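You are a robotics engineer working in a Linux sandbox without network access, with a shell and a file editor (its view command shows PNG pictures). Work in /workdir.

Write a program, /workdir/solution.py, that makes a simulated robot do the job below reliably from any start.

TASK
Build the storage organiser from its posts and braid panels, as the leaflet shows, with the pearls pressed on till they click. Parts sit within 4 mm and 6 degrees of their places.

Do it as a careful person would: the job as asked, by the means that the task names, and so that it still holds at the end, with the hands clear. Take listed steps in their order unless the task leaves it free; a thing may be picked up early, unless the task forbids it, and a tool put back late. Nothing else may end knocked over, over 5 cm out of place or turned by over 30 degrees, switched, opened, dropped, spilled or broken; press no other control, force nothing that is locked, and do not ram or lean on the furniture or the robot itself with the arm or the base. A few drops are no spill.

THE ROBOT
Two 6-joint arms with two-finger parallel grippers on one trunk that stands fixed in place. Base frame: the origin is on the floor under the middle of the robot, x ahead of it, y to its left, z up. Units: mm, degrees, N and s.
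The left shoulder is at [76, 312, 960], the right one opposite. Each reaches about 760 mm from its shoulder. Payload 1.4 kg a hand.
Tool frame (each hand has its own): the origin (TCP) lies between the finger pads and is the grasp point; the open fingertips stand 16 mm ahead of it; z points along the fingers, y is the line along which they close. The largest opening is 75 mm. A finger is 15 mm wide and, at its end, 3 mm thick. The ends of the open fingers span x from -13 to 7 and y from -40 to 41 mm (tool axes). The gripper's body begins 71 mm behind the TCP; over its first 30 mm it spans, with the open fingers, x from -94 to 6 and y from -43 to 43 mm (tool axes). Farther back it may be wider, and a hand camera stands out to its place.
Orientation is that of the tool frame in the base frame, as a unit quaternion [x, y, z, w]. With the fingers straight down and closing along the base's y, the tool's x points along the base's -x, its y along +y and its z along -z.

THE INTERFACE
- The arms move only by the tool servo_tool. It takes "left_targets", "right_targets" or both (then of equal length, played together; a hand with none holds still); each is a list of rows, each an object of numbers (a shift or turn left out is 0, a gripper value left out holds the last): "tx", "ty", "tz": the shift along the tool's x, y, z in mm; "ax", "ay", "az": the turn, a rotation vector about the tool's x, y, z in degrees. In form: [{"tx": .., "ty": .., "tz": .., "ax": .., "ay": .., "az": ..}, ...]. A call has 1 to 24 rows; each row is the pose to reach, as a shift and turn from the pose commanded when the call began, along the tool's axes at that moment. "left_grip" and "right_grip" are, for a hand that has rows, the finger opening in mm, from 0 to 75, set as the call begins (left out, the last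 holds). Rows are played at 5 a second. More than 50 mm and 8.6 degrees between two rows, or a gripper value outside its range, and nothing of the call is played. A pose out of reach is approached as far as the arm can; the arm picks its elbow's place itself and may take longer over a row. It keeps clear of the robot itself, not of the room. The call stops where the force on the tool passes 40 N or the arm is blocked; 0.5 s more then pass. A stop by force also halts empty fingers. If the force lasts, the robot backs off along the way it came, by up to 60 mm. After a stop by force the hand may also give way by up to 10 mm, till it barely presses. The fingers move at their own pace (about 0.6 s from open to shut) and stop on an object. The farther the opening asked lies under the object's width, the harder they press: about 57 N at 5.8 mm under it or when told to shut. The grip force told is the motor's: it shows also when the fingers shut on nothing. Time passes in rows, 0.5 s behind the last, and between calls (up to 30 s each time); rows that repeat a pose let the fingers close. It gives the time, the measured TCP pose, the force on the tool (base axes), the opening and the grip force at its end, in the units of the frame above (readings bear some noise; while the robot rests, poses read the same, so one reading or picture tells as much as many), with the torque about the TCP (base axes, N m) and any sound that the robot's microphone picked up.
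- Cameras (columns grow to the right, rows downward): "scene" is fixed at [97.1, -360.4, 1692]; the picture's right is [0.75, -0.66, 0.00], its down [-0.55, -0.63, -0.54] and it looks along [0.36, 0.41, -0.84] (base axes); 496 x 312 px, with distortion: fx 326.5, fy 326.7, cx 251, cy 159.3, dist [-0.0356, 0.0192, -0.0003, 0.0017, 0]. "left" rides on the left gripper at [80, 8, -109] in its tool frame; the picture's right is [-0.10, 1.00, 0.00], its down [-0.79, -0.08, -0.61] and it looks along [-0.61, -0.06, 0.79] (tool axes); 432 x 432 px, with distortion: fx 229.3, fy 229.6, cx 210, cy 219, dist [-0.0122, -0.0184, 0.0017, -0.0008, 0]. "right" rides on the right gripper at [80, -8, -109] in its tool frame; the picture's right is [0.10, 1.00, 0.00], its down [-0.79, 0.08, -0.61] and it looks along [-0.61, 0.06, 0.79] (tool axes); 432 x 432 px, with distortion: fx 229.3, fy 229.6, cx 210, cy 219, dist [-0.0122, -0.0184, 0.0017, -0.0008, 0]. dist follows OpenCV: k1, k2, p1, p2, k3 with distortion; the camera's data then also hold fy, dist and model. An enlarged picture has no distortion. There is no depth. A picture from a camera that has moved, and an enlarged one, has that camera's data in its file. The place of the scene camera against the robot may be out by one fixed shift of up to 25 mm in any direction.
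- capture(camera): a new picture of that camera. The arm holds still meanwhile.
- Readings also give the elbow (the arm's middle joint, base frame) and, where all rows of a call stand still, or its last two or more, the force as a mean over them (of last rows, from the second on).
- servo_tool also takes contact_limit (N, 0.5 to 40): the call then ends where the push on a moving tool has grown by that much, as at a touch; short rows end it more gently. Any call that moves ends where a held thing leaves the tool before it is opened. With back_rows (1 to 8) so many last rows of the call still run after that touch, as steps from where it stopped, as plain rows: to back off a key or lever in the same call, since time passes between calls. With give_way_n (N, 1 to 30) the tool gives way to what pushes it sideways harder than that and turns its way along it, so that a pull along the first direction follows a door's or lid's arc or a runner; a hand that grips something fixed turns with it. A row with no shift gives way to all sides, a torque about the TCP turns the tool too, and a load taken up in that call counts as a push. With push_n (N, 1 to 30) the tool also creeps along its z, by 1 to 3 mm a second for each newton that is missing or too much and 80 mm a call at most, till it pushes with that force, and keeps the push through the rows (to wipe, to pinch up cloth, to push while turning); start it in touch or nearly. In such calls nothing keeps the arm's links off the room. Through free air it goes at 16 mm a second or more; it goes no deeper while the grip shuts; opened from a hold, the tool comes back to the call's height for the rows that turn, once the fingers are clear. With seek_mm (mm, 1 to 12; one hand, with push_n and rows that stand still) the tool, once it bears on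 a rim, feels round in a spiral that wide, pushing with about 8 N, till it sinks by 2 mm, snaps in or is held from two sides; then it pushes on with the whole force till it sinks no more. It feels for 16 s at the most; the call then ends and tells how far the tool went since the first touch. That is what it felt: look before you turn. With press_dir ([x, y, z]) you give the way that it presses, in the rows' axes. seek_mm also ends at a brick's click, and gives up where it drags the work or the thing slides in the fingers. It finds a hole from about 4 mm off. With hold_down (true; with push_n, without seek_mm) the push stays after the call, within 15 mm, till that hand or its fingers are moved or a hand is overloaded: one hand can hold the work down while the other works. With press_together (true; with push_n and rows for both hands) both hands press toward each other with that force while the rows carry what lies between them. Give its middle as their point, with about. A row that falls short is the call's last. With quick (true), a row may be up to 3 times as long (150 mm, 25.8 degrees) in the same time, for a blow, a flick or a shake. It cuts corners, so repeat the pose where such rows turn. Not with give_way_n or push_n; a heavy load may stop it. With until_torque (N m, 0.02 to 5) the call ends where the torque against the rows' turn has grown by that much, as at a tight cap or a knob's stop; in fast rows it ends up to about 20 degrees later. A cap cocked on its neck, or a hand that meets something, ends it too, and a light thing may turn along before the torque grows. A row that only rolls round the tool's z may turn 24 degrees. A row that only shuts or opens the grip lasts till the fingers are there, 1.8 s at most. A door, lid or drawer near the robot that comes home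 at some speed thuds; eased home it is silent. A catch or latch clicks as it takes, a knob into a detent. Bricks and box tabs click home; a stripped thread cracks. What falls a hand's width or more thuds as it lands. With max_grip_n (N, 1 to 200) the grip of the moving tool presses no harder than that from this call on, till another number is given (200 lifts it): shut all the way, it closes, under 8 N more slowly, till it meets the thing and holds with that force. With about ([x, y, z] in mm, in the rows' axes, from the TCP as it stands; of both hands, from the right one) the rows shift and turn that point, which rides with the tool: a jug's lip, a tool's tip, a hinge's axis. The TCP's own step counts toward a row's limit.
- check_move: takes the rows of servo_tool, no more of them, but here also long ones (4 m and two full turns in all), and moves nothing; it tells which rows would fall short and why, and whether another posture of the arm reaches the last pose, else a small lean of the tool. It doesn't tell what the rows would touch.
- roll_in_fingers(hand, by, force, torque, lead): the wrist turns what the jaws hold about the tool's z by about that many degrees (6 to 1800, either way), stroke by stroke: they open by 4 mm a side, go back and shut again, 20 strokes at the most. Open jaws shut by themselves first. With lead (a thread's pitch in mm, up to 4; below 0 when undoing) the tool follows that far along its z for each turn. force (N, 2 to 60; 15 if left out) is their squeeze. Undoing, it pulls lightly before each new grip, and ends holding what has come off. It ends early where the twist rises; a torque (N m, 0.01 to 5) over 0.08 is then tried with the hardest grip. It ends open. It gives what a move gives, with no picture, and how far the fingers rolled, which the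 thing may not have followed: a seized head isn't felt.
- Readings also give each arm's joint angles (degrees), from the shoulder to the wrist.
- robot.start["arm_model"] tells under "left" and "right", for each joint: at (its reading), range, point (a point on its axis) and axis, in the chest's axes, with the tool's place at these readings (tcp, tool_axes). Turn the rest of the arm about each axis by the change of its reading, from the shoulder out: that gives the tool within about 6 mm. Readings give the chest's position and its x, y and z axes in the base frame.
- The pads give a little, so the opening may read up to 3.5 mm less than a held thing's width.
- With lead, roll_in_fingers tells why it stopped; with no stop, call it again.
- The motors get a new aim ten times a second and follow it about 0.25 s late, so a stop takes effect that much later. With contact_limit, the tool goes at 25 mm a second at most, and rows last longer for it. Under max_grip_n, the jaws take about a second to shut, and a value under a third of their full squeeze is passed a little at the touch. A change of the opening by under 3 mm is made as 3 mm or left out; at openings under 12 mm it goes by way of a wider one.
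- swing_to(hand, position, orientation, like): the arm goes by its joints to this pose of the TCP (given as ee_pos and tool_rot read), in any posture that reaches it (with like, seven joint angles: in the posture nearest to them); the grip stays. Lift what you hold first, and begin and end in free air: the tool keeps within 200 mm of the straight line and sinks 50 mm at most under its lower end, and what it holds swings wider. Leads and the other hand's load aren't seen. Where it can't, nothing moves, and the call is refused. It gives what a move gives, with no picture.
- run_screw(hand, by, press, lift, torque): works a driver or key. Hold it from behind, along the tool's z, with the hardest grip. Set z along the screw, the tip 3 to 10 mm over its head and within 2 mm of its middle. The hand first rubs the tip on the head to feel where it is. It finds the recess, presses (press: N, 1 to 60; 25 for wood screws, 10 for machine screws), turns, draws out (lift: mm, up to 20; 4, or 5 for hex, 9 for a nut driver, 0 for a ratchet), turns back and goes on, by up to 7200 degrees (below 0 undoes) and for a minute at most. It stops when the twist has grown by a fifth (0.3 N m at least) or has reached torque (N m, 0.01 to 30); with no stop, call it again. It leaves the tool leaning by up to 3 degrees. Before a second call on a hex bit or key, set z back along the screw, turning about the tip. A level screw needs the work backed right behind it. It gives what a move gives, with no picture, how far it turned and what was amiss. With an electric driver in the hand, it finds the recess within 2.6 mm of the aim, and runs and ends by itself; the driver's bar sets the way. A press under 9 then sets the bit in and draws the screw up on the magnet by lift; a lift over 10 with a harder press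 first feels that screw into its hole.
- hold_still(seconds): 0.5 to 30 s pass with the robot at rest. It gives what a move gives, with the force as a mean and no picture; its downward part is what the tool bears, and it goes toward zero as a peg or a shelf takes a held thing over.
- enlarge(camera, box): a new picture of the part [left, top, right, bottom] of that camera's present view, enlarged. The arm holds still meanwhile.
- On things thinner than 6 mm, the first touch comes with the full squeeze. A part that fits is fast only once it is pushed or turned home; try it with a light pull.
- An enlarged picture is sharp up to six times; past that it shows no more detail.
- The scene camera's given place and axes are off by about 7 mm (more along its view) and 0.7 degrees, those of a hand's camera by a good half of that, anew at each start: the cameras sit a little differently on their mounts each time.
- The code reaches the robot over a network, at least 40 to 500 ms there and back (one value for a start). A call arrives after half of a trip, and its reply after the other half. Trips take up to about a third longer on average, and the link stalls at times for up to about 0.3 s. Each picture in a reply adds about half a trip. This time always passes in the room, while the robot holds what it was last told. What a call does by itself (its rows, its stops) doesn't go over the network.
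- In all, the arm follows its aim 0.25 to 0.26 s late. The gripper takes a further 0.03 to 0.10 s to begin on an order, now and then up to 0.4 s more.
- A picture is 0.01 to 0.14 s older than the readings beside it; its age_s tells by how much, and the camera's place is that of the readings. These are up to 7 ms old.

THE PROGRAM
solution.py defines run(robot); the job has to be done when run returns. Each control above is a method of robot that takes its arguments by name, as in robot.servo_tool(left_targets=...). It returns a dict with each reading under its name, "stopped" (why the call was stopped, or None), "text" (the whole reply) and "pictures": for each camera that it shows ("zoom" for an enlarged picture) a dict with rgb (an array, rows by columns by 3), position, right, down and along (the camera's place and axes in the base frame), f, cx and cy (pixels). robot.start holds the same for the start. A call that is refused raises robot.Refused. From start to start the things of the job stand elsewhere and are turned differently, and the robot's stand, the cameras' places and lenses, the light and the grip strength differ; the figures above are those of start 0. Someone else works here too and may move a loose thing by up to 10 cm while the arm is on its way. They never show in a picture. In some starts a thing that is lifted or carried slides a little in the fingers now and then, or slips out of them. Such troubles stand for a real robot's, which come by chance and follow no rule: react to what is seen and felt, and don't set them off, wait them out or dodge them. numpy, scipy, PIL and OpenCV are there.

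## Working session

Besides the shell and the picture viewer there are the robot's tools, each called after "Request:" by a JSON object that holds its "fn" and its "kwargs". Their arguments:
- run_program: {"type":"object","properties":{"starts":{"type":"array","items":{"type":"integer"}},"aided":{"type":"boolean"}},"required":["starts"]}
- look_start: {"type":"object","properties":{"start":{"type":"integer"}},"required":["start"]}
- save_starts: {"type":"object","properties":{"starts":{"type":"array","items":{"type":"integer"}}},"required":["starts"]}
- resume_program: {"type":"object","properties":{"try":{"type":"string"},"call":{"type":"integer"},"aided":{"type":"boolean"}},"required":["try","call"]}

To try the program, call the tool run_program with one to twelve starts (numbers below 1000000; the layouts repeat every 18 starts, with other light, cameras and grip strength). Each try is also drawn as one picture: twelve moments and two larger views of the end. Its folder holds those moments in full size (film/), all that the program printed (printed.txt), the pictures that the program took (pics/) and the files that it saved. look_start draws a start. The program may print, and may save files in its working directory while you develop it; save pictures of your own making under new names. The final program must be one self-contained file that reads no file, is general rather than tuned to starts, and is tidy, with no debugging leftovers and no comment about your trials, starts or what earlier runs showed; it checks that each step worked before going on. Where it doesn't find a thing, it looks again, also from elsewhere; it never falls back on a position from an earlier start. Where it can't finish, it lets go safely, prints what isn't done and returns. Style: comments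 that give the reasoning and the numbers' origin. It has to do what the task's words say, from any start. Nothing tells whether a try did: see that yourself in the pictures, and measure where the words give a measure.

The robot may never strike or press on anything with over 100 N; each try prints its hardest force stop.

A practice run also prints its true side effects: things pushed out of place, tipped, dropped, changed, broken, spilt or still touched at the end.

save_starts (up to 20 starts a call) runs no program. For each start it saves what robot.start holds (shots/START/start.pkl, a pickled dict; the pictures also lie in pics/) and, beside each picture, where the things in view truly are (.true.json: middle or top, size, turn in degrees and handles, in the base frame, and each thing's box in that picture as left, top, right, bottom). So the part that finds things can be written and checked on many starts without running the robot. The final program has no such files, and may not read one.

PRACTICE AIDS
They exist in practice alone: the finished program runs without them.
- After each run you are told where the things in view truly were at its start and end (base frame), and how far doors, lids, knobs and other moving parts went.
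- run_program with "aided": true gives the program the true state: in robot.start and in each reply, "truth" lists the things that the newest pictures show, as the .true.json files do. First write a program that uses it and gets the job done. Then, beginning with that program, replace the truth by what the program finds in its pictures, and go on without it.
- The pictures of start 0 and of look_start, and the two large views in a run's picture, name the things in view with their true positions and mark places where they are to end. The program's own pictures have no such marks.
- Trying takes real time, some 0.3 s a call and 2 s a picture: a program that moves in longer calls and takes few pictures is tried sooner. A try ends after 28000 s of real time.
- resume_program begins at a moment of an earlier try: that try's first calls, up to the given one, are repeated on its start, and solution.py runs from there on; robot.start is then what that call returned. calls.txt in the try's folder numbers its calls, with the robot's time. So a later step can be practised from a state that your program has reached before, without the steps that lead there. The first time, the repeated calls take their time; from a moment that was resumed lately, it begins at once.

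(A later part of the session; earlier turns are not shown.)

```bash
cd /workdir; cat src/d_kin.py src/e_arm.py
```

```text
# ---------------------------------------------------------------- the arms' geometry
# side is +1 for the left arm and -1 for the right. The six moving joints' axes, points and
# ranges are those of robot.start["arm_model"], turned to the posture REST.

REST = np.array([0.0, 0, 90, 0, 90, 0])
RANGE = np.array([[-148, 173], [-88, 118], [2, 175], [-88, 88], [2, 178], [-118, 118]], float)
JOINT_POINTS = np.array([(60, 0, 960), (80, 0, 960), (80, 0, 1224), (325, 0, 1284),
                         (399, 0, 1284), (399, 0, 1284)], float)
UPPER_ARM, FOREARM, ELBOW_BEND = 264.0, np.hypot(245, 60), np.arctan2(60, 245)
WRIST_LINK, TOOL_LENGTH, TOOL_OFFSET = 74.0, 166.3, 44.0


def chain(side, joints):
    """The tool's pose, and each joint's axis and point."""
    frame, axes, points = np.eye(4), [], []
    for axis, point, angle in zip((-side * EZ, EY, EY, EY, side * EZ, -side * EX),
                                  JOINT_POINTS + 300 * side * EY, joints - REST):
        axes.append(frame[:3, :3] @ axis)
        points.append(apply(frame, point))
        rot = turn(axis * angle)
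        frame = frame @ pose(point - rot @ point, rot)
    tool = pose((399 + TOOL_LENGTH, 300 * side, 1284 - TOOL_OFFSET), turn((0, 90, 0)))
    return frame @ tool, np.array(axes), np.array(points)


def joints_for(side, tool):
    """The elbow-up posture for a pose; out of reach, the elbow comes out straight."""
    rot = tool[:3, :3]
    wrist = tool[:3, 3] - TOOL_LENGTH * rot[:, 2] - TOOL_OFFSET * rot[:, 0] - (60, 300 * side, 960)
    swing = np.arctan2(wrist[1], wrist[0])
    local = turn((0, 0, -np.degrees(swing))) @ rot
    pitch = np.arctan2(-local[2, 2], local[0, 2])
    sway = np.arcsin(np.clip(local[1, 2], -1, 1))
    across = (turn((0, np.degrees(pitch), 0)) @ turn((0, 0, np.degrees(sway)))).T @ local[:, 0]
    out = np.hypot(*wrist[:2]) - 20 - WRIST_LINK * np.cos(pitch)
    up = wrist[2] + WRIST_LINK * np.sin(pitch)
    cosine = (out ** 2 + up ** 2 - UPPER_ARM ** 2 - FOREARM ** 2) / (2 * UPPER_ARM * FOREARM)
    bend = np.arccos(np.clip(cosine, -1, 1))
    shoulder = np.arctan2(out, up) - np.arctan2(FOREARM * np.sin(bend), UPPER_ARM + FOREARM * np.cos(bend))
    elbow = bend + ELBOW_BEND
    return np.degrees([-side * swing, shoulder, elbow, pitch + np.pi / 2 - shoulder - elbow,
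                       np.pi / 2 + side * sway, -side * np.arctan2(across[1], -across[2])])


def joint_room(joints):
    """Degrees left to the nearest limit; a nearly straight elbow or a locked wrist counts as one."""
    room = np.minimum(joints - RANGE[:, 0], RANGE[:, 1] - joints)
    return min(room.min(), (joints[2] - 26) / 2, room[4] - 8)


def camera_mount(side):
    """Where the hand's camera is meant to sit, in the tool's frame."""
    axes = [[-0.0974 * side, -0.787, -0.6092], [0.9952, -0.077 * side, -0.0597 * side], [0, -0.6122, 0.7907]]
    return pose((80.1, 7.8 * side, -109.6), Rotation.from_matrix(axes).as_matrix())


def hand_shape(opening):
    """The fingers and the gripper's body as the hand's own camera sees them."""
    solids, segments = [box(-94, 8, -62, 62, -130, -64)], []
    for sign in (-1, 1):
        def at(x, y, z):
            return x, sign * (opening / 2 + y), z
        solids.append(Solid([at(x, y, z) for x, z, thick in
                             [(6.5, 15, 2), (-8, 15, 2), (-46, -42, 2), (8, -54, 22), (8, -72, 23), (-60, -72, 23)]
                             for y in (0, thick)]))
        segments += [(at(-11.7, 0, 10), at(-38.1, 0, -30), -sign), (at(7, 1.9, 11), at(7, 5.6, -10), sign),
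                     (at(7, 7.1, -16), at(7.5, 19.9, -48), sign)] + [(at(5.8, 0.2, 14), at(5.8, 1.4, 14), sign)] * 2
    shape = Shape(solids, [], 0)
    shape.outline = Shape([], segments, 2.5)
    return shape


@functools.lru_cache(64)
def hand_points(opening):
    """Points on the fingers, the gripper's body, the wrist, and the camera with its rod."""
    finger = [(x, opening / 2 + y, z)
              for z, back, thick in [(16, -8, 2.5), (7, -14, 3), (-3, -20, 4.5), (-14, -27, 7),
                                     (-26, -35, 11), (-38, -43, 16), (-50, -52, 21), (-66, -68, 23)]
              for x in np.linspace(back, 7, 2 - back // 12) for y in (0, thick)]
    body = [(x, y, -71) for x in np.linspace(-94, 6, 7) for y in np.linspace(-43, 43, 6)]
    wrist = [circle(np.array([-TOOL_OFFSET, 0, z]), EZ, 36, 10)[:, :3] for z in (-105, -135, -165, -195)]
    rod = [(x, 0, -120) for x in range(0, 80, 12)]
    camera = [(x, y, z) for x, z in [(72, -115), (80, -109), (88, -103), (94, -111), (100, -119)]
              for y in (-19, -9, 0, 9, 19)]
    return np.vstack([finger, np.array(finger) * (1, -1, 1), body, *wrist, rod, camera])


# The fingers, the body with the wrist, and the camera, as things for the other hand to keep clear of.
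HAND_BOXES = [Shape([solid], [], 0) for solid in (box(-60, 8, -50, 50, -64, 16), box(-94, 8, -62, 62, -260, -64),
                                                  box(8, 100, -20, 20, -130, -100))]


class ArmErrors:
    """What lies between an arm's readings and its true pose: six joint offsets, a shift and lean
    of its root, a small pose error of the hand and a sag of the three pitch joints."""

    SIGMA = np.array([1.2, 2.5, 3, 4, 1.5, 3, 12, 8, 6, 0.6, 0.6, 0.2, 1, 1, 1, 0.3, 0.3, 0.3, 0.8, 0.8, 0.8])

    def __init__(self, side, values):
        self.side, self.values = side, values
        root = pose((60, 300 * side, 960))
        self.root, self.hand = root @ pose6(values[6:12]) @ inv(root), pose6(values[12:18])

    def offsets(self, joints):
        links = np.sin(np.radians(np.cumsum(joints[1:4]))) * (UPPER_ARM, FOREARM, 120)
        levers = np.cumsum(links[::-1])[::-1] / 300
        return self.values[:6] + np.r_[0, self.values[18:] * levers, 0, 0]

    def true(self, joints):
        return self.root @ chain(self.side, joints + self.offsets(joints))[0] @ self.hand

    def joints(self, tool):
        """The readings at which the tool truly stands at this pose."""
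        joints = joints_for(self.side, inv(self.root) @ tool @ inv(self.hand))
        return joints - self.offsets(joints - self.values[:6])


class Calibration:
    """Learns both arms' errors, and each drilled plate's x, y and yaw, from pictures of the plates."""

    def __init__(self):
        self.errors = {side: ArmErrors(side, np.zeros(len(ArmErrors.SIGMA))) for side in (1, -1)}
        self.mount = {side: camera_mount(side) for side in (1, -1)}
        self.plates, self.sightings = {}, []

    def place(self, picture):
        """Gives a picture the best known pose of its camera."""
        picture.mount = self.mount[picture.side]
        picture.joints = joints_for(picture.side, picture.read @ inv(camera_mount(picture.side)))
        picture.hand.pose = self.errors[picture.side].true(picture.joints)
        return picture

    def add(self, picture, plate, information):
        """Notes where a picture shows a plate; information is the fit's, in the plate's axes."""
        self.plates.setdefault(plate.shape, np.array([*plate.pose[:2, 3], yaw_of(plate.pose)]))
        spread = np.linalg.inv(information + 1e-4 * np.eye(6)) + np.diag([0.5] * 3 + [0.1] * 3) ** 2
        self.sightings.append((picture.side, picture.joints, inv(picture.camera) @ plate.pose, plate.shape,
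                               np.linalg.cholesky(np.linalg.inv(spread)).T))

    def plate(self, shape):
        x, y, yaw = self.plates[shape]
        return flat(x, y, BOARD_Z + shape.height, yaw)

    def solve(self, passes=1):
        shapes, count = list(self.plates), len(ArmErrors.SIGMA)
        sigma = np.r_[ArmErrors.SIGMA, ArmErrors.SIGMA, np.full(3 * len(shapes), 1e4)]
        values = np.concatenate([self.errors[1].values, self.errors[-1].values, *self.plates.values()])
        for _ in range(passes):
            matrix, gradient = np.diag(sigma ** -2), values / sigma ** 2
            for side, joints, seen, shape, weight in self.sightings:
                used = np.r_[np.arange(count) + (count if side < 0 else 0),
                             2 * count + 3 * shapes.index(shape) + np.arange(3)]
                read = chain(side, joints)[0][:3, 3]

                def miss(part):
                    tool = ArmErrors(side, part[:count]).true(joints)
                    plate = flat(*part[count:-1], BOARD_Z + shape.height, part[-1])
                    # The readings are right to some millimetres, which pins the frame itself.
                    return np.r_[weight @ six_of(inv(tool @ self.mount[side] @ seen) @ plate),
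                                 (tool[:3, 3] - read) / 20]

                now = miss(values[used])
                slope = np.array([miss(values[used] + 0.02 * d) - now for d in np.eye(len(used))]).T / 0.02
                trust = 1 / max(1.0, np.linalg.norm(now) / 5)
                matrix[np.ix_(used, used)] += trust * slope.T @ slope
                gradient[used] += trust * slope.T @ now
            values = values - np.linalg.solve(matrix, gradient)
        self.errors = {1: ArmErrors(1, values[:count]), -1: ArmErrors(-1, values[count:2 * count])}
        self.plates = dict(zip(shapes, values[2 * count:].reshape(-1, 3)))

    def find_mount(self, pictures):
        """The fingers alone stay put in the median of a camera's pictures, and show where it sits."""
        median = copy.copy(pictures[0])
        median.rgb, median.maps = np.median([p.rgb for p in pictures], 0), {}
        median.hand, median.mount = Body(Shape([], [], 0), np.eye(4)), camera_mount(median.side)
        fingers, axes = Body(pictures[0].hand.shape.outline, np.eye(4)), median.mount[:3, :3].T
        search([median], fingers, [pose(axes[2] * depth) for depth in (-6, 0, 6)], grid(9, 1, *axes[:2]), 1)
        fit = Fit([median]).tie(fingers, [3, 3, 3, 0.25, 0.25, 0.25], np.eye(4), axes=median.mount).solve()
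        self.mount[median.side] = inv(fingers.pose) @ median.mount
        return fit.support[fingers][0]


# ---------------------------------------------------------------- moving
# The joints stick and slip, in jumps of up to half a degree, so small corrections do not work.
# A pose is reached well only by a run-up that turns every joint the same way each time.

RUN_UP = np.array([0.7, -1.5, -1.2, 2.5, 2.5, 2.5])      # degrees; raises the hand by about 20 mm
RUN_UP_LAG = np.array([-0.07, 0.25, 0.13, -0.68, -0.36, -0.5])    # command minus reading after it
FRICTION = np.array([0.08, 0.3, 0.2, 0.55, 0.42, 0.5])   # degrees that a turning joint trails by
STIFFNESS = np.array([430.0, 430, 300, 10, 10, 10])      # N m per radian, from pressing on the table


class Trouble(Exception):
    """A step did not work; the job looks round again and goes on from what it finds."""


class Arm:
    """One arm with its hand and camera. Poses that come in and go out are true poses."""

    def __init__(self, robot, calibration, side):
        self.robot, self.calibration, self.side = robot, calibration, side
        self.name = "left" if side > 0 else "right"
        self.lens = [robot.start["pictures"][self.name][key] for key in ("f", "cx", "cy")]
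        self.lag = RUN_UP_LAG.copy()
        self.held = self.grasp = None        # the part in the fingers, and its pose in the tool's frame
        self.note(robot.start)
        self.command, self.in_step = self.joints, False
        self.home = self.pose

    def note(self, reply):
        self.reply = reply
        rot = Rotation.from_quat(reply[self.name + "_tool_rot"]).as_matrix()
        self.joints = joints_for(self.side, pose(reply[self.name + "_ee_pos"], rot))
        self.width = reply[self.name + "_width"]
        self.force = np.array(reply[self.name + "_ft_force"])

    @property
    def pose(self):
        return self.pose_at(self.joints)

    def pose_at(self, joints):
        return self.calibration.errors[self.side].true(joints)

    def joints_at(self, tool):
        return self.calibration.errors[self.side].joints(tool)

    def room(self, tool):
        return joint_room(self.joints_at(tool))

    def play(self, commands, grip=None, **options):
        """Plays joint commands, cut into rows as short as the servo asks for."""
        path, last = [], self.command
        for command in commands:
            change = six_of(inv(chain(self.side, last)[0]) @ chain(self.side, command)[0])
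            count = int(max(np.linalg.norm(change[:3]) / 42, np.linalg.norm(change[3:]) / 7.5)) + 1
            path += list(np.linspace(last, command, count + 1)[1:])
            last = command
        if grip is not None:
            options[self.name + "_grip"] = float(grip)
        for first in range(0, len(path), 24):
            back = inv(chain(self.side, self.command)[0])
            rows = [dict(zip(("tx", "ty", "tz", "ax", "ay", "az"), six_of(back @ chain(self.side, c)[0]).tolist()))
                    for c in path[first:first + 24]]
            self.note(self.robot.servo_tool(**{self.name + "_targets": rows}, **options))
            self.command = path[first + len(rows) - 1]
            if self.reply["stopped"]:
                self.command, self.in_step = self.joints, False
                raise Trouble("the %s arm was stopped: %s" % (self.name, self.reply["stopped"]))

    def swing(self, joints):
        """A move in free air. Unlike rows it is absolute, so the command is known again after it."""
        read = chain(self.side, joints)[0]
        self.note(self.robot.swing_to(hand=self.name, position=read[:3, 3].tolist(),
                                      orientation=Rotation.from_matrix(read[:3, :3]).as_quat().tolist()))
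        self.command, self.in_step = joints, not self.reply["stopped"]

    def follow(self, path, rest=0, **options):
        """Goes through joint readings; each command leads by the joint's friction."""
        steps = np.diff([self.joints, *path], axis=0)
        commands = [joints + FRICTION * np.clip(step / 0.1, -1, 1) for joints, step in zip(path, steps)]
        self.play(commands + commands[-1:] * rest, **options)

    def straight(self, start, end, step):
        change = turn_of(end[:3, :3] @ start[:3, :3].T)
        count = int(max(np.linalg.norm(end[:3, 3] - start[:3, 3]) / step, np.linalg.norm(change) / 5)) + 1
        return [self.joints_at(pose(start[:3, 3] + t * (end[:3, 3] - start[:3, 3]), turn(t * change) @ start[:3, :3]))
                for t in np.linspace(0, 1, count + 1)[1:]]

    def line(self, tool, step=15.0, **options):
        self.follow(self.straight(self.pose, tool, step), **options)

    def fingers(self, opening, **options):
        self.play([self.command] * 5, grip=opening, **options)

    def slopes(self, point):
        """How a point of the room that rides with the tool moves, in mm per degree of each joint."""
        tool, axes, points = chain(self.side, self.joints)
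        back = self.pose @ inv(tool)
        return np.radians(np.cross(axes @ back[:3, :3].T, point - apply(back, points))).T

    def bias(self, point, force):
        """What to add to the joints' commands for the tool to push with force (N) at a point."""
        return np.degrees(np.degrees(self.slopes(point)).T @ force / 1000 / STIFFNESS)

    def dip(self, point, depth):
        """The turn of the shoulder that lowers a point. While it alone turns, nothing else slips."""
        return np.eye(6)[1] * depth / -self.slopes(point)[2, 1]

    def misses(self, contact, points):
        """How far points of the tool would land from their places at contact after a dip."""
        now, goal = apply(self.pose, points), apply(contact, points)
        landing = self.joints + self.dip(now[0], now[0, 2] - goal[0, 2])
        return apply(self.pose_at(landing), points) - goal

    def poise(self, contact, points, gap, within):
        """Stops gap over contact, such that a dip takes the points there within so many mm."""
        for tried in range(7):
            goal = self.joints_at(contact) - self.dip(apply(contact, points[0]), gap)
            self.play([goal + self.lag + RUN_UP * share for share in (1, 1, 1, 0.67, 0.33, 0, 0)])
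            self.lag = 0.5 * self.lag + 0.5 * np.clip(self.command - self.joints, -3 * FRICTION, 3 * FRICTION)
            miss = np.abs(self.misses(contact, points)[:, :2]).max()
            if miss < within * (1 + 0.15 * tried):
                break
        return miss

    def look(self, point=None, size=None):
        """A picture; with point and size (mm), an enlarged one of that spot."""
        if point is None:
            raw = self.robot.capture(camera=self.name)["pictures"][self.name]
        else:
            focal, *centre = self.lens
            x, y, z = apply(inv(self.pose @ self.calibration.mount[self.side]), point)
            half = int(np.clip(focal * size / 2 / z * (1 + (x * x + y * y) / z ** 2 / 2), 36, 215))
            u, v = np.clip(centre + focal * np.array([x, y]) / z, half, 431 - half)
            frame = [int(u) - half, int(v) - half, int(u) + half, int(v) + half]
            raw = self.robot.enlarge(camera=self.name, box=frame)["pictures"]["zoom"]
        picture = Picture(raw)
        picture.side, picture.hand = self.side, Body(hand_shape(self.width), np.eye(4))
        return self.calibration.place(picture)
```

```bash
cd /workdir; cat src/f_plan.py src/g_find.py
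```

```text
# ---------------------------------------------------------------- planning


class Obstacles:
    """The bounding boxes of some bodies, over the table."""

    def __init__(self, bodies):
        self.frames = np.array([inv(b.pose @ pose(b.shape.centre)) for b in bodies])
        self.halves = np.array([b.shape.half for b in bodies])

    def distances(self, points):
        local = points @ self.frames[:, :3, :3].transpose(0, 2, 1) + self.frames[:, None, :3, 3]
        out = np.abs(local) - self.halves[:, None]
        return (np.linalg.norm(np.maximum(out, 0), axis=2) + np.minimum(out.max(2), 0)).min(0)

    def clearance(self, points):
        return min(self.distances(points).min(), points[:, 2].min() - TABLE_Z)

    def hand_gap(self, tools, opening):
        """The least gap round a hand at these poses; its fingertips may come 5 mm nearer the table."""
        points = hand_points(opening)
        return min(self.clearance(apply(tool, points) + 5 * EZ * (points[:, 2:] > 0)) for tool in tools)


def backed(tool, distance):
    return tool @ pose((0, 0, -distance))


def raised(arm, tool, height):
    """The pose that much higher, drawn toward the shoulder where the arm would not reach it."""
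    inward = unit(np.array([60, 300 * arm.side, tool[2, 3]]) - tool[:3, 3])
    for pull in np.linspace(0, 1.5 * height, 16):
        higher = shifted(tool, height * EZ + pull * inward)
        if arm.room(higher) > 0:
            break
    return higher


def route(arm, goal, obstacles, points):
    """Up, across by the joints and down again, as low as leaves room; returns the three legs."""
    start, best = arm.pose, (-np.inf, None)

    def clearance(path):
        return min([obstacles.clearance(apply(arm.pose_at(joints), points)) for joints in path], default=99)

    ends = [[arm.straight(tool, raised(arm, tool, h), 20) if h else [] for h in (0, 30, 60, 100, 150)]
            for tool in (start, goal)]
    # A leg is blamed only for coming closer to things than its end has to be.
    needed = [min(clearance([arm.joints_at(tool)]) - 2, 15) for tool in (start, goal)]
    spare = [[clearance(leg) - need for leg in legs] for legs, need in zip(ends, needed)]
    for i, j in sorted(itertools.product(range(5), repeat=2), key=sum):
        up, down = [arm.joints] + ends[0][i], [arm.joints_at(goal)] + ends[1][j]
        shift = np.linalg.norm(arm.pose_at(up[-1])[:3, 3] - arm.pose_at(down[-1])[:3, 3])
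        count = int(max(shift / 30, np.abs(down[-1] - up[-1]).max() / 5)) + 3
        across = [up[-1] + (down[-1] - up[-1]) * (1 - np.cos(t)) / 2 for t in np.linspace(0, np.pi, count)]
        margin = min(spare[0][i], spare[1][j])
        if margin > best[0]:
            margin = min(margin, clearance(across) - min(25, 4 + shift / 8))
        if margin > best[0]:
            best = (margin, (up[1:], across[1:], down[-2::-1]))
        if margin >= 0:
            break
    return best[1]


def is_upright(part):
    return lean_of(part.pose) < 30


def grasps(part):
    """Ways to take a part: its grasp pose, the width between the fingers there, and a cost.

    The tool leans only about its closing line, which stays level. A loose part turns to suit the
    fingers, so they may come in askew; the third value is the pose that it then takes.
    """
    frame, upright = part.pose, is_upright(part)
    along = np.degrees(np.arctan2(frame[1, 2], frame[0, 2]))
    tilts = range(-10, 56, 5) if upright else range(-35, 46, 5)
    skews = (0,)
    if part.shape in (PANEL, DIVIDER):
        top = part.shape.height
        holds = [((0, y, top - depth), yaw_of(frame) + k, 6, abs(y) / 4 + 14 - depth)
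                 for k in (90, -90) for y in (0, -12, 12) for depth in (14, 8)]
        skews = (0, 6, -6, 12, -12, 18, -18)
    elif part.shape is PEARL and upright:
        holds = [((0, 0, 19), yaw, 23, 0) for yaw in range(0, 360, 15)]
    elif part.shape is PEARL:
        holds = [((0, 0, 16), along + k, 23, 0) for k in (0, 180)] + [((0, 0, 15), along + k, 30, 12) for k in (90, -90)]
        skews = (0, 15, -15)
    elif upright:
        holds = [((0, 0, z), yaw_of(frame) + k, 22, (z - 46) / 2) for k in (0, 90, 180, 270) for z in (46, 55)]
        skews = (0, 12, -12, 24, -24)
    else:
        holds = [((0, 0, z), along + k, 22, 0) for k in (0, 180) for z in (45, 30)]
        skews = (0, 12, -12, 24, -24, 34, -34)
    for (point, yaw, width, cost), skew, tilt in itertools.product(holds, skews, tilts):
        centre = apply(frame, point)
        # The fingertips end 16 mm ahead, so a lying part is taken nearer to them.
        tool, square_on = (backed(pose(centre + 3 * EZ * (not upright), tool_axes(yaw + s, tilt)), 4 * (not upright))
                           for s in (skew, 0))
        yield Grasp(tool, inv(square_on) @ frame, width, skew, cost + 1.5 * abs(skew) + abs(tilt - 18) / 3)


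class Grasp:
    def __init__(self, tool, held, width, skew, cost):
        self.tool, self.held, self.width, self.skew, self.cost = tool, held, width, skew, cost
        self.opening = self.goal = None


def reach_cost(arm, tools):
    room = min(arm.room(tool) for tool in tools)
    return np.inf if room < 1 else 2 * max(0, 9 - room)


def plan(arm, part, goals, obstacles):
    """The cheapest grasp that takes part to one of the goals.

    goals(grasp) yields, for each way of putting it down: the part's pose, the tool's poses that
    must be within reach, and a cost.
    """
    takes = []
    for grasp in grasps(part):
        grasp.cost += reach_cost(arm, [grasp.tool])
        if grasp.cost < np.inf:
            takes.append(grasp)
    best, best_cost = None, np.inf
    for grasp in sorted(takes, key=lambda g: g.cost):
        if grasp.cost >= best_cost:
            break
        gaps = {}
        for spare in (22, 14):
            opening = grasp.width + spare + abs(grasp.skew) / 2
            gap = obstacles.hand_gap([backed(grasp.tool, d) for d in (0, 20, 45)], opening)
            gaps[min(gap, 7) + spare / 8] = gap, opening
        gap, grasp.opening = gaps[max(gaps)]
        cost = grasp.cost + 4 * max(0, 8 - gap)
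        if gap < -4 or cost >= best_cost or arm.room(backed(grasp.tool, 45)) < 0:
            continue
        for goal, tools, extra in goals(grasp):
            total = cost + extra
            if total < best_cost:
                total += reach_cost(arm, tools)
            if total < best_cost:
                gap = obstacles.hand_gap(tools, grasp.width + 12)
                total += 4 * max(0, 8 - gap) if gap > -4 else np.inf
            if total < best_cost:
                best, best_cost, grasp.goal = grasp, total, goal
    if best:
        best.cost = best_cost
    return best


# ---------------------------------------------------------------- finding things


def rectified(picture, xs, ys, z, camera=None):
    """The picture's colours on a level grid, and which of them it really shows."""
    points = np.stack(np.broadcast_arrays(xs[:, None], ys[None], z), -1).astype(float)
    local = apply(inv(picture.camera if camera is None else camera), points)
    uv = picture.pixels(local)
    seen = picture.inside(uv) & (local[..., 2] > 30)
    seen[seen] = ~picture.hidden(apply(picture.camera, local[seen]), [], 4)
    return picture.sample(uv), seen


def spot_plate(picture, shape, pitches):
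    """The likeliest pose of a light plate on the dark board; the camera's pitch may be off."""
    step, rim, top = 3.0, 14, BOARD_Z + shape.height
    xs, ys = np.arange(150, 850, step), np.arange(-450, 650, step)
    reach = np.ceil(np.hypot(*shape.half[:2]) / step + 5) * step
    x, y = np.meshgrid(*[np.arange(-reach, reach + 1, step)] * 2, indexing="ij")
    best = (-np.inf, None)
    for pitch in pitches:
        camera = picture.camera @ pose(rot=turn((pitch, 0, 0)))
        rgb, seen = rectified(picture, xs, ys, top, camera)
        light = np.log(rgb[..., 0] + 15)
        light = (np.clip(light - np.median(light[seen]), -0.6, 0.6) * seen).astype(np.float32)
        for yaw in range(-45, 46, 3):
            c, s = np.cos(np.radians(yaw)), np.sin(np.radians(yaw))
            out = np.maximum(abs(c * x + s * y) - shape.half[0], abs(c * y - s * x) - shape.half[1])
            band = np.abs(out) < rim
            template = -np.sign(out) * band
            match = cv2.matchTemplate(light, (template - band * template[band].mean()).astype(np.float32), cv2.TM_CCORR)
            i, j = np.unravel_index(match.argmax(), match.shape)
            if match[i, j] > best[0]:
                best = (match[i, j], picture.camera @ inv(camera) @ flat(xs[i] + reach, ys[j] + reach, top, yaw))
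    return best[1]


def sight_plate(calibration, picture, shape, guess, reach):
    """Fits a plate's holes near guess; if they are there, the calibration learns from it."""
    plate = Body(shape, guess)
    turns = [guess @ pose(rot=turn((0, lean, yaw))) for yaw in (-3, 0, 3) for lean in (-3, 0, 3)]
    search([picture], plate, turns if reach > 10 else [guess], grid(reach, 2), 2)
    fit = Fit([picture]).tie(plate, [15, 15, 15, 4, 4, 4]).solve((5, 3, 2, 1.5, 1))
    share, count = fit.support[plate]
    if share < 0.7 or count < 70:
        return False
    calibration.add(picture, plate, fit.information)
    return True


def aimed(arm, eye, target, swivel=0.0, lean=0.0):
    """A pose within reach whose camera, near eye, has target in the clear part of its picture."""
    for _ in range(40):
        sight = np.asarray(target, float) - eye
        tilt = np.degrees(np.arctan2(np.hypot(*sight[:2]), -sight[2])) - 20
        rot = tool_axes(np.degrees(np.arctan2(sight[1], sight[0])) + swivel, tilt, lean)
        tool = pose(eye - rot @ camera_mount(arm.side)[:3, 3], rot)
        if arm.room(tool) > 8 and eye[0] > 150:
            break
        eye = eye + 0.1 * (np.array([230, 300 * arm.side, 1060]) - eye)
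    return tool


def viewpoint(arm, target, across, obstacles):
    """Where a free hand's camera best watches target, looking along the level direction across."""
    mount, points, options = camera_mount(arm.side), hand_points(arm.width), []
    for azimuth, elevation, distance, aside in itertools.product(
            range(-150, 151, 15), (20, 30, 40, 50), (200, 250, 300, 360), (-25, 0, 25)):
        sight = turn((0, 0, azimuth)) @ turn((0, elevation, 0)) @ EX
        rot = tool_axes(azimuth + aside, 70 - elevation)
        tool = pose(target - distance * sight - rot @ mount[:3, 3], rot)
        cost = distance / 300 + elevation / 60 + abs(aside) / 200 + 0.7 / (abs(sight @ across) + 0.05)
        # It stays on its own side, and in front of its shoulder.
        if (tool[1, 3] - target[1]) * arm.side > 0 and backed(tool, TOOL_LENGTH)[0, 3] > 170:
            options.append((cost, tool))
    for cost, tool in sorted(options, key=lambda option: option[0]):
        if arm.room(tool) > 6 and obstacles.clearance(apply(tool, points)) > 35:
            return tool
    raise Trouble("there is no place to watch from")


def locate(pictures, part, reach, others=(), turns=(0,)):
    """Fits a part that rests on the table, near where it was; returns how well it matches."""
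    start = part.pose
    middle = apply(start, part.shape.centre)
    frames = [pose(middle) @ flat(0, 0, 0, yaw) @ pose(-middle) @ start for yaw in turns]
    step = max(1.0, reach / 10)
    flat_part = part.shape in (PANEL, DIVIDER)
    search(pictures, part, frames, grid(reach, step, *start[:3, :2].T, 0) if flat_part else grid(reach, step), step, others)
    level = inv(part.pose) @ pose(apply(part.pose, part.shape.centre))
    height = pose((0, 0, start[2, 3] - part.pose[2, 3])) @ part.pose
    if flat_part:
        fit = Fit(pictures, others).tie(part, [9, 0.5, 0.3, 0.2, 3, 20], height).solve()
    else:
        fit = Fit(pictures, others).tie(part, [9, 9, 1.5, 0.4, 0.4, 20], height, axes=level).solve()
    return fit.support[part]
```

```bash
cd /workdir; cat src/h_job.py
```

```text
# ---------------------------------------------------------------- the job


class Place:
    """Where a part belongs, in the base's frame; it fits there at every multiple of period."""

    def __init__(self, kind, x, y, z, yaw, period):
        self.kind, self.frame, self.period, self.part = kind, flat(x, y, z, yaw), period, None


def leaflet():
    """The leaflet's steps in their order. Within a step the order is free."""
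    half = PITCH / 2
    return [[Place("light post" if y else "dark post", x, y, 0, 0, 90) for x in (half, -half) for y in (-PITCH, 0, PITCH)],
            [Place("red panel", x, y, 0, 0, 180) for x in (half, -half) for y in (half, -half)],
            [Place("green panel", 0, y, 0, 90, 180) for y in (PITCH, -PITCH)],
            [Place("divider", 0, 0, 0, 90, 180)],
            [Place("pearl", x, y, POST_HEIGHT, 0, 15) for x in (half, -half) for y in (-PITCH, PITCH)]]


# Survey views of the left arm: the camera's place and what it looks at, both from the base's
# middle, and a swivel and lean that exercise the wrist. The right arm's are their mirror image.
VIEWS = [((-250, 230, 310), (0, 0), 0, 0), ((-90, 300, 290), (0, 60), 0, 8), ((-260, -10, 260), (0, 60), 10, -8),
         ((-130, 110, 330), (0, 60), -25, 0), ((-270, 140, 215), (0, 40), 0, 10), ((-330, 260, 330), (-110, 250), 0, 0),
         ((-250, 430, 300), (-60, 240), 0, 0), ((-240, 100, 300), (-40, 290), 0, 0),
         ((-130, 280, 310), (60, 290), 0, 0), ((-110, 450, 280), (70, 270), 0, 0)]


class Job:
    def __init__(self, robot):
        self.robot, self.calibration = robot, Calibration()
        self.left, self.right = (Arm(robot, self.calibration, side) for side in (1, -1))
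        self.steps = leaflet()
        self.places = [place for step in self.steps for place in step]
        self.base = self.board = None
        self.fixtures, self.loose = [], []

    # ---- what is where

    def built(self):
        return [place.part for place in self.places if place.part]

    def bodies(self, *without):
        return [b for b in [self.base, *self.fixtures, *self.loose, *self.built()] if b not in without]

    def move_base(self, frame):
        """The base takes along what is built on it."""
        for part in self.built():
            part.pose = frame @ inv(self.base.pose) @ part.pose
        self.base.pose = frame

    def other(self, arm):
        return self.right if arm is self.left else self.left

    def obstacles(self, arm, *without):
        return Obstacles(self.bodies(*without) + [Body(shape, self.other(arm).pose) for shape in HAND_BOXES])

    def view_from(self, arm, tool):
        try:
            arm.swing(arm.joints_at(tool))
        except self.robot.Refused:
            return None
        arm.note(self.robot.hold_still(seconds=0.7))
        return arm.look()

    def calibrate(self):
        """Finds the base and looks at it from many sides, which shows each arm's errors."""
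        calibration, pictures = self.calibration, []
        for arm in (self.left, self.right):
            own, mirror = [], np.array([1, arm.side, 1])
            for x, y, tilt in [(362, 100, 20), (330, 0, 10), (400, 200, 25), (420, 50, 30)]:
                picture = self.view_from(arm, pose((x, y * arm.side, 985), tool_axes(0, tilt)))
                if picture:
                    own.append(picture)
                    if sight_plate(calibration, picture, BASE, spot_plate(picture, BASE, (-6, -3, 0, 3, 6)), 18):
                        break
            else:
                raise Trouble("the base is not to be found")
            for index, (eye, target, swivel, lean) in enumerate(VIEWS):
                if index < 4:
                    calibration.solve()
                middle = calibration.plate(BASE)[:3, 3]
                picture = self.view_from(arm, aimed(arm, middle + mirror * eye, middle + mirror * (*target, 0),
                                                    swivel * arm.side, lean * arm.side))
                if picture:
                    own.append(picture)
                    sight_plate(calibration, picture, BASE, calibration.plate(BASE), 18)
            arm.swing(arm.joints_at(arm.home))
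            calibration.find_mount(own)
            pictures += own
        calibration.solve(2)
        pictures = [calibration.place(picture) for picture in pictures]
        # The spare block is a second landmark, right among the loose parts.
        for picture in pictures:
            if BLOCK in calibration.plates:
                break
            if picture.side > 0:
                sight_plate(calibration, picture, BLOCK, spot_plate(picture, BLOCK, (0,)), 12)
        if BLOCK in calibration.plates:
            calibration.sightings.pop()
            for picture in pictures:
                sight_plate(calibration, picture, BLOCK, calibration.plate(BLOCK), 6)
            calibration.solve(2)
            self.fixtures.append(Body(BLOCK, calibration.plate(BLOCK)))
        self.base = Body(BASE, calibration.plate(BASE))
        return [calibration.place(picture) for picture in pictures]

    # ---- carrying

    def go(self, arm, tool, opening=None, without=()):
        """Travels to a pose, with the hand and what it holds clear of everything known."""
        points = hand_points(max(arm.width, opening or 0))
        if arm.held:
            points = np.r_[points, apply(arm.grasp, arm.held.shape.skin())]
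        up, across, down = route(arm, tool, self.obstacles(arm, *without), points)
        if up:
            arm.follow(up)
        if not arm.in_step:
            arm.swing(arm.joints)
        arm.follow(across, rest=1 if down else 3, grip=opening)
        if down:
            arm.follow(down, rest=2)

    def park(self, arm):
        if np.linalg.norm(arm.pose[:3, 3] - arm.home[:3, 3]) > 30:
            self.go(arm, arm.home)

    def refind(self, arm, part, reach):
        """Looks closely at a part that is about to be taken; someone may have moved it."""
        middle, before = apply(part.pose, part.shape.centre), part.pose
        picture = arm.look(middle, 2 * np.linalg.norm(part.shape.half) + 2 * reach + 10)
        share, count = locate([picture], part, reach, self.bodies(part), (-8, 0, 8) if reach > 5 else (0,))
        self.trace("refind", [picture], [part], share, count, six_of(inv(before) @ part.pose))
        if share < 0.5 or count < 20:
            part.pose = before
            raise Trouble("the %s is not where it was" % part.kind)

    def take(self, arm, part, grasp):
        middle = part.shape.centre
        offset = grasp.tool[:3, 3] - apply(part.pose, middle)
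        self.go(arm, backed(grasp.tool, 50), grasp.opening)
        before = part.pose
        self.refind(arm, part, 10)
        swivel = 0 if part.shape is PEARL and is_upright(part) else turn_of(part.pose[:3, :3] @ before[:3, :3].T)[2]
        tool = flat(*apply(part.pose, middle), swivel) @ pose(offset, grasp.tool[:3, :3])
        arm.line(tool, 10, rest=2)
        reached = arm.pose
        arm.fingers(0, max_grip_n=8 if grasp.skew else 200)
        self.loose.remove(part)
        arm.held, arm.grasp = part, pose((inv(reached) @ tool)[:3, 3] * (1, 0, 1)) @ grasp.held
        arm.line(raised(arm, reached, 25), 8)
        if grasp.skew:
            arm.fingers(0, max_grip_n=200)
        self.trace("took", None, [], part.kind, arm.width, six_of(inv(tool) @ reached))
        if abs(arm.width - grasp.width + 1) > 3.5:
            raise Trouble("the fingers did not get the %s" % part.kind)

    def release(self, arm, spare=16):
        """Takes the strain off the wrist, so that the hand stays put, and lets go."""
        relaxed = np.r_[arm.command[:3], arm.joints[3:]]
        arm.play([relaxed] * 2)
        part, arm.held = arm.held, None
        part.pose = arm.pose @ arm.grasp
        arm.fingers(min(75, arm.width + spare))
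        return part

    def inspect(self, arm, point, size, reach, watched=False):
        """Measures the held part against the base and its posts, all in the same pictures.

        The base is then put where this posture sees it. If watched, the other hand looks too.
        """
        pictures = [a.look(point, size) for a in (arm, self.other(arm))[:1 + watched]]
        hands, part, before = [picture.hand for picture in pictures], arm.held, self.base.pose
        posts = [place for place in self.steps[0] if place.part]
        landmarks = [self.base] + [place.part for place in posts]
        others = self.built() + hands
        if part:
            part.pose = hands[0].pose @ arm.grasp
            others.append(part)
        shift = best_shift(pictures[:1], landmarks, across_sight(pictures[0], point, reach, 1), 1, others)[0]
        self.move_base(shifted(before, shift))
        fit = Fit(pictures, others)
        fit.tie(self.base, [4, 4, 2, 0.25, 0.25, 1], flat(*before[:2, 3], BASE_Z, yaw_of(before)))
        for place in posts:
            quarters = round(yaw_of(inv(self.base.pose) @ place.part.pose) / 90)
            fit.tie(place.part, [0.4, 0.4, 0.2, 1, 1, 3], place.frame @ flat(0, 0, 0, 90 * quarters), to=self.base)
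        if watched:
            fit.tie(hands[1], [3, 3, 2, 0.3, 0.3, 0.3], shown=False)
            shift = best_shift(pictures[1:], landmarks, across_sight(pictures[1], point, 10, 1), 1, others)[0]
            hands[1].pose = shifted(hands[1].pose, -shift)
        if part:
            # The pads leave a part free to slide and turn in their own plane only.
            fit.solve((2, 1.2))
            turns = np.arange(-1, 1.1, 0.25) * 1.5 * reach if watched else [0]
            search(pictures, part, [hands[0].pose @ pose(rot=turn((0, a, 0))) @ arm.grasp for a in sorted(turns, key=abs)],
                   grid(reach, 1, *hands[0].pose[:3, [0, 2]].T), 1, others)
            fit.tie(part, [2.5, 0.7, 2.5, 0.7, 2, 0.7], to=hands[0], axes=inv(arm.grasp))
        fit.solve((2, 1.3, 0.8, 0.6))
        if part:
            arm.grasp = inv(hands[0].pose) @ part.pose
        for place in self.places[len(self.steps[0]):]:
            if place.part:
                place.part.pose = self.base.pose @ place.frame
        self.trace("inspect", pictures, fit.shown, [np.round(v, 2).tolist() for v in fit.support.values()], six_of(inv(before) @ self.base.pose))
        return fit.support

    def drag(self, arm, goal):
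        """Slides the base to goal by the held post, which stands in one of its holes."""
        start, grip = self.base.pose, inv(self.base.pose) @ arm.pose
        shift = goal[:3, 3] - start[:3, 3]
        # The base slides at about 5 N, which the soft joints must be led by.
        lead = arm.bias(apply(arm.pose, arm.grasp[:3, 3]), 3 * unit(shift) - 1.5 * EZ)
        path = arm.straight(arm.pose, goal @ grip, 5)
        for first in range(0, len(path), 4):
            leg = path[first:first + 4]
            arm.play([joints + lead for joints in leg] + [leg[-1] + lead])
            lead = np.clip(lead + 0.5 * (leg[-1] - arm.joints), -12, 12)
            self.trace("drag", None, [], six_of(inv(start @ grip) @ arm.pose), lead, arm.force)
        arm.play([arm.joints + share * (arm.command - arm.joints) for share in (0.6, 0.3, 0, 0)])
        moved = arm.pose @ inv(grip)
        self.move_base(flat(*moved[:2, 3], BASE_Z, yaw_of(moved)))

    # ---- posts

    def post_entry(self, arm, hole):
        """A post leans toward the arm, so that one corner of its tenon drops into the hole first.

        Returns that corner's signs, and the post's pose by the corner's shift and the lean.
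        """
        toward = apply(inv(hole), (60, 300 * arm.side, 0))
        signs = np.array([np.sign(toward[0]) or 1, np.sign(toward[1]) or 1, 0])

        def leaned(inside, depth, lean):
            return (hole @ pose(signs * (TENON - inside) - depth * EZ, turn(lean * np.cross(EZ, signs)))
                    @ pose(TENON_LENGTH * EZ - signs * TENON))
        return signs, leaned

    def post_goals(self, arm, places):
        def goals(grasp):
            for place, yaw in itertools.product(places, range(0, 360, 90)):
                hole = self.base.pose @ place.frame @ flat(0, 0, 0, yaw)
                poses = [hole, self.post_entry(arm, hole)[1](2, 0, 9), shifted(hole, 35 * EZ)]
                yield (place, yaw), [p @ inv(grasp.held) for p in poses], 0
        return goals

    def insert_post(self, arm, place, yaw):
        frame = place.frame @ flat(0, 0, 0, yaw)
        signs, leaned = self.post_entry(arm, self.base.pose @ frame)
        corner = signs * TENON - TENON_LENGTH * EZ
        self.go(arm, leaned(2, -16, 9) @ inv(arm.grasp))
        for attempt in range(5):
            for gap in (7, 4):
                if attempt == 0 or gap == 4:
                    arm.poise(leaned(2, 0, 9) @ inv(arm.grasp), apply(arm.grasp, [corner]), gap, 2.5)
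                    self.inspect(arm, apply(self.base.pose @ frame, (0, 0, 8)), *((220, 7) if gap > 4 else (70, 2)))
                    hole = self.base.pose @ frame
                    leaned = self.post_entry(arm, hole)[1]
            contact, tip = leaned(2, 0, 9) @ inv(arm.grasp), apply(arm.grasp, [corner])
            if np.abs(arm.misses(contact, tip)[0, :2]).max() > 1:
                arm.poise(contact, tip, 3, 1)

            def depth():
                return -apply(inv(hole) @ arm.pose, tip[0])[2]

            def commands(poses, extra):
                return [arm.joints_at(p @ inv(arm.grasp)) + extra for p in poses]

            # The corner goes in; a push of 1 N draws it to the hole's corner, and the post is set upright.
            miss = arm.misses(contact, tip)
            push = arm.bias(hole[:3, 3], hole[:3, :3] @ signs)
            down = arm.command + arm.dip(hole[:3, 3], 2.5 - depth())
            aside = np.r_[down[:3], arm.joints[3:] + push[3:]]
            arm.play([down] * 3 + [aside] * 3 + [aside + arm.dip(hole[:3, 3], 2)] * 3)
            d1 = depth()
            arm.play(commands([leaned(0, 4 + 3 * t, 9 * (1 - t)) for t in (0.2, 0.4, 0.6, 0.8, 1, 1)], push))
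            d2 = depth()
            if depth() > 3.2:
                arm.play(commands([leaned(0, d, 0) for d in (9, 12, 15, 15.5, 15.5)], arm.bias(hole[:3, 3], -4 * EZ) * (0, 0, 0, 1, 1, 1)))
            self.trace("post", None, [], miss, d1, d2, depth(), arm.force)
            if depth() > 10:
                return
            arm.line(leaned(0, -12, 0) @ inv(arm.grasp), 6)
        raise Trouble("the post does not go into its hole")

    def fitted(self, arm, place, yaw):
        """Lets go of a part that is home and draws the hand away."""
        part = self.release(arm)
        part.pose = self.base.pose @ place.frame @ flat(0, 0, 0, yaw)
        place.part = part
        arm.line(backed(arm.pose, 45), 12)


    # ---- panels

    def post_near(self, point):
        return min((place.part for place in self.steps[0] if place.part),
                   key=lambda post: np.linalg.norm(post.pose[:3, 3] - point))

    def mouth(self, place):
        """Where a panel's foot meets the grooves of its two posts, which have some play."""
        frame, ends = self.base.pose @ place.frame, []
        for sign in (-1, 1):
            post = self.post_near(apply(frame, (0, sign * PITCH / 2, 0))).pose
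            inward = min(np.r_[post[:3, :2].T, -post[:3, :2].T], key=lambda axis: sign * axis @ frame[:3, 1])
            ends.append(apply(post, POST_HEIGHT * EZ) + (CORE + 1) * inward)
        along = ends[1] - ends[0]
        return flat(*np.mean(ends, 0), np.degrees(np.arctan2(-along[0], along[1])))

    def panel_goals(self, places):
        def goals(grasp):
            for place, yaw in itertools.product(places, (0, 180)):
                tool = self.base.pose @ place.frame @ flat(0, 0, 0, yaw) @ inv(grasp.held)
                yield (place, yaw), [shifted(tool, height * EZ) for height in (0, 40, POST_HEIGHT + 12)], 0
        return goals

    def insert_panel(self, arm, place, yaw):
        """The grooves catch a panel from about 1.5 mm off, so it is set over them to 0.6 mm."""
        ends = np.array([(0, -PANEL_HALF, 0), (0, PANEL_HALF, 0)])

        def tool(height):
            return shifted(self.mouth(place), height * EZ) @ flat(0, 0, 0, yaw) @ inv(arm.grasp)

        def heights():
            return apply(inv(self.mouth(place)) @ arm.pose @ arm.grasp, ends)[:, 2]

        def look(reach):
            return self.inspect(arm, apply(self.mouth(place), 8 * EZ), 150, reach, watched=True)

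        self.go(arm, tool(22))
        look(9)
        for attempt in range(6):
            arm.poise(tool(0), apply(arm.grasp, ends), 6, 1)
            look(3)
            if np.abs(arm.misses(tool(0), apply(arm.grasp, ends))[:, :2]).max() > 0.6:
                arm.poise(tool(0), apply(arm.grasp, ends), 6, 0.6)
            miss = arm.misses(tool(0), apply(arm.grasp, ends))
            arm.play([arm.command + arm.dip(self.mouth(place)[:3, 3], heights().min() + 3.5)] * 3)
            h1 = heights()
            if heights().max() < -0.5:
                arm.line(tool(-8), 2, rest=1)
                h2 = heights()
                look(3)
                self.trace("panel", None, [], miss[:, :2].ravel(), h1, h2, heights())
                if heights().max() < -4:
                    break
            self.trace("panel failed", None, [], miss[:, :2].ravel(), h1)
            arm.line(shifted(arm.pose, (14 - heights().min()) * EZ), 5)
        else:
            raise Trouble("the %s does not go into its grooves" % place.kind)
        arm.line(tool(-POST_HEIGHT - 1.5), 7, rest=2)
        self.trace("panel home", None, [], heights(), arm.force)

    # ---- pearls

    def pearl_goals(self, arm, places):
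        def goals(grasp):
            # A steep hand would have to press with its soft wrist.
            if lean_of(inv(grasp.held) @ pose(rot=turn((180, 0, 0)))) < 38:
                for place, yaw in itertools.product(places, range(0, 360, 15)):
                    tool = self.base.pose @ place.frame @ flat(0, 0, 0, yaw) @ inv(grasp.held)
                    if arm.room(tool) > 1:
                        lever = apply(inv(chain(arm.side, arm.joints_at(tool))[0]), chain(arm.side, arm.joints_at(tool))[2][3])
                        yield (place, yaw), [tool, shifted(tool, 30 * EZ)], np.hypot(*(tool[:2, :3] @ lever)) / 10
        return goals

    # ---- setting aside

    def free_spots(self, arm, part):
        """A few places on the board with room round them, at a handy distance from the shoulder."""
        spots = apply(self.board.pose, grid(120, 20, second_reach=400))
        room = Obstacles(self.bodies(part, self.board)).distances(spots + 5 * EZ) - np.hypot(*part.shape.half[:2])
        cost = np.abs(np.hypot(*(spots[:, :2] - (60, 300 * arm.side)).T) - 390) / 10 + np.maximum(60 - room, 0) / 2
        cost[room < 20] = np.inf
        chosen = []
        while len(chosen) < 5 and cost.min() < np.inf:
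            chosen.append((spots[cost.argmin()], cost.min()))
            cost[np.linalg.norm(spots - chosen[-1][0], axis=1) < 55] = np.inf
        return chosen

    def standing_goals(self, spots):
        """A pearl stands up by itself from a lean of 30 degrees; 14 are used."""
        def goals(grasp):
            closing = grasp.held[1, :3]
            for lean in (0, 7, -7, 14, -14):
                frame = pose(COLLAR_RADIUS * np.sin(np.radians(abs(lean))) * EZ, turn(lean * closing))
                if abs(closing[2]) < 0.2 and (frame @ inv(grasp.held))[2, 2] < -0.55:
                    for (spot, cost), yaw in itertools.product(spots, range(0, 360, 30)):
                        goal = flat(*spot, yaw) @ frame
                        yield goal, [goal @ inv(grasp.held), backed(goal @ inv(grasp.held), 35)], cost + abs(lean)
        return goals

    def set_down(self, arm, goal):
        tool = goal @ inv(arm.grasp)
        self.go(arm, shifted(tool, 20 * EZ))
        arm.line(shifted(tool, -3 * EZ), 4, rest=2)
        self.trace("set", None, [], six_of(inv(tool) @ arm.pose), arm.force)
        part = self.release(arm, 24)
        part.pose = flat(*goal[:2, 3], BOARD_Z, 0)
        self.loose.append(part)
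        arm.line(backed(arm.pose, 45), 10)
```

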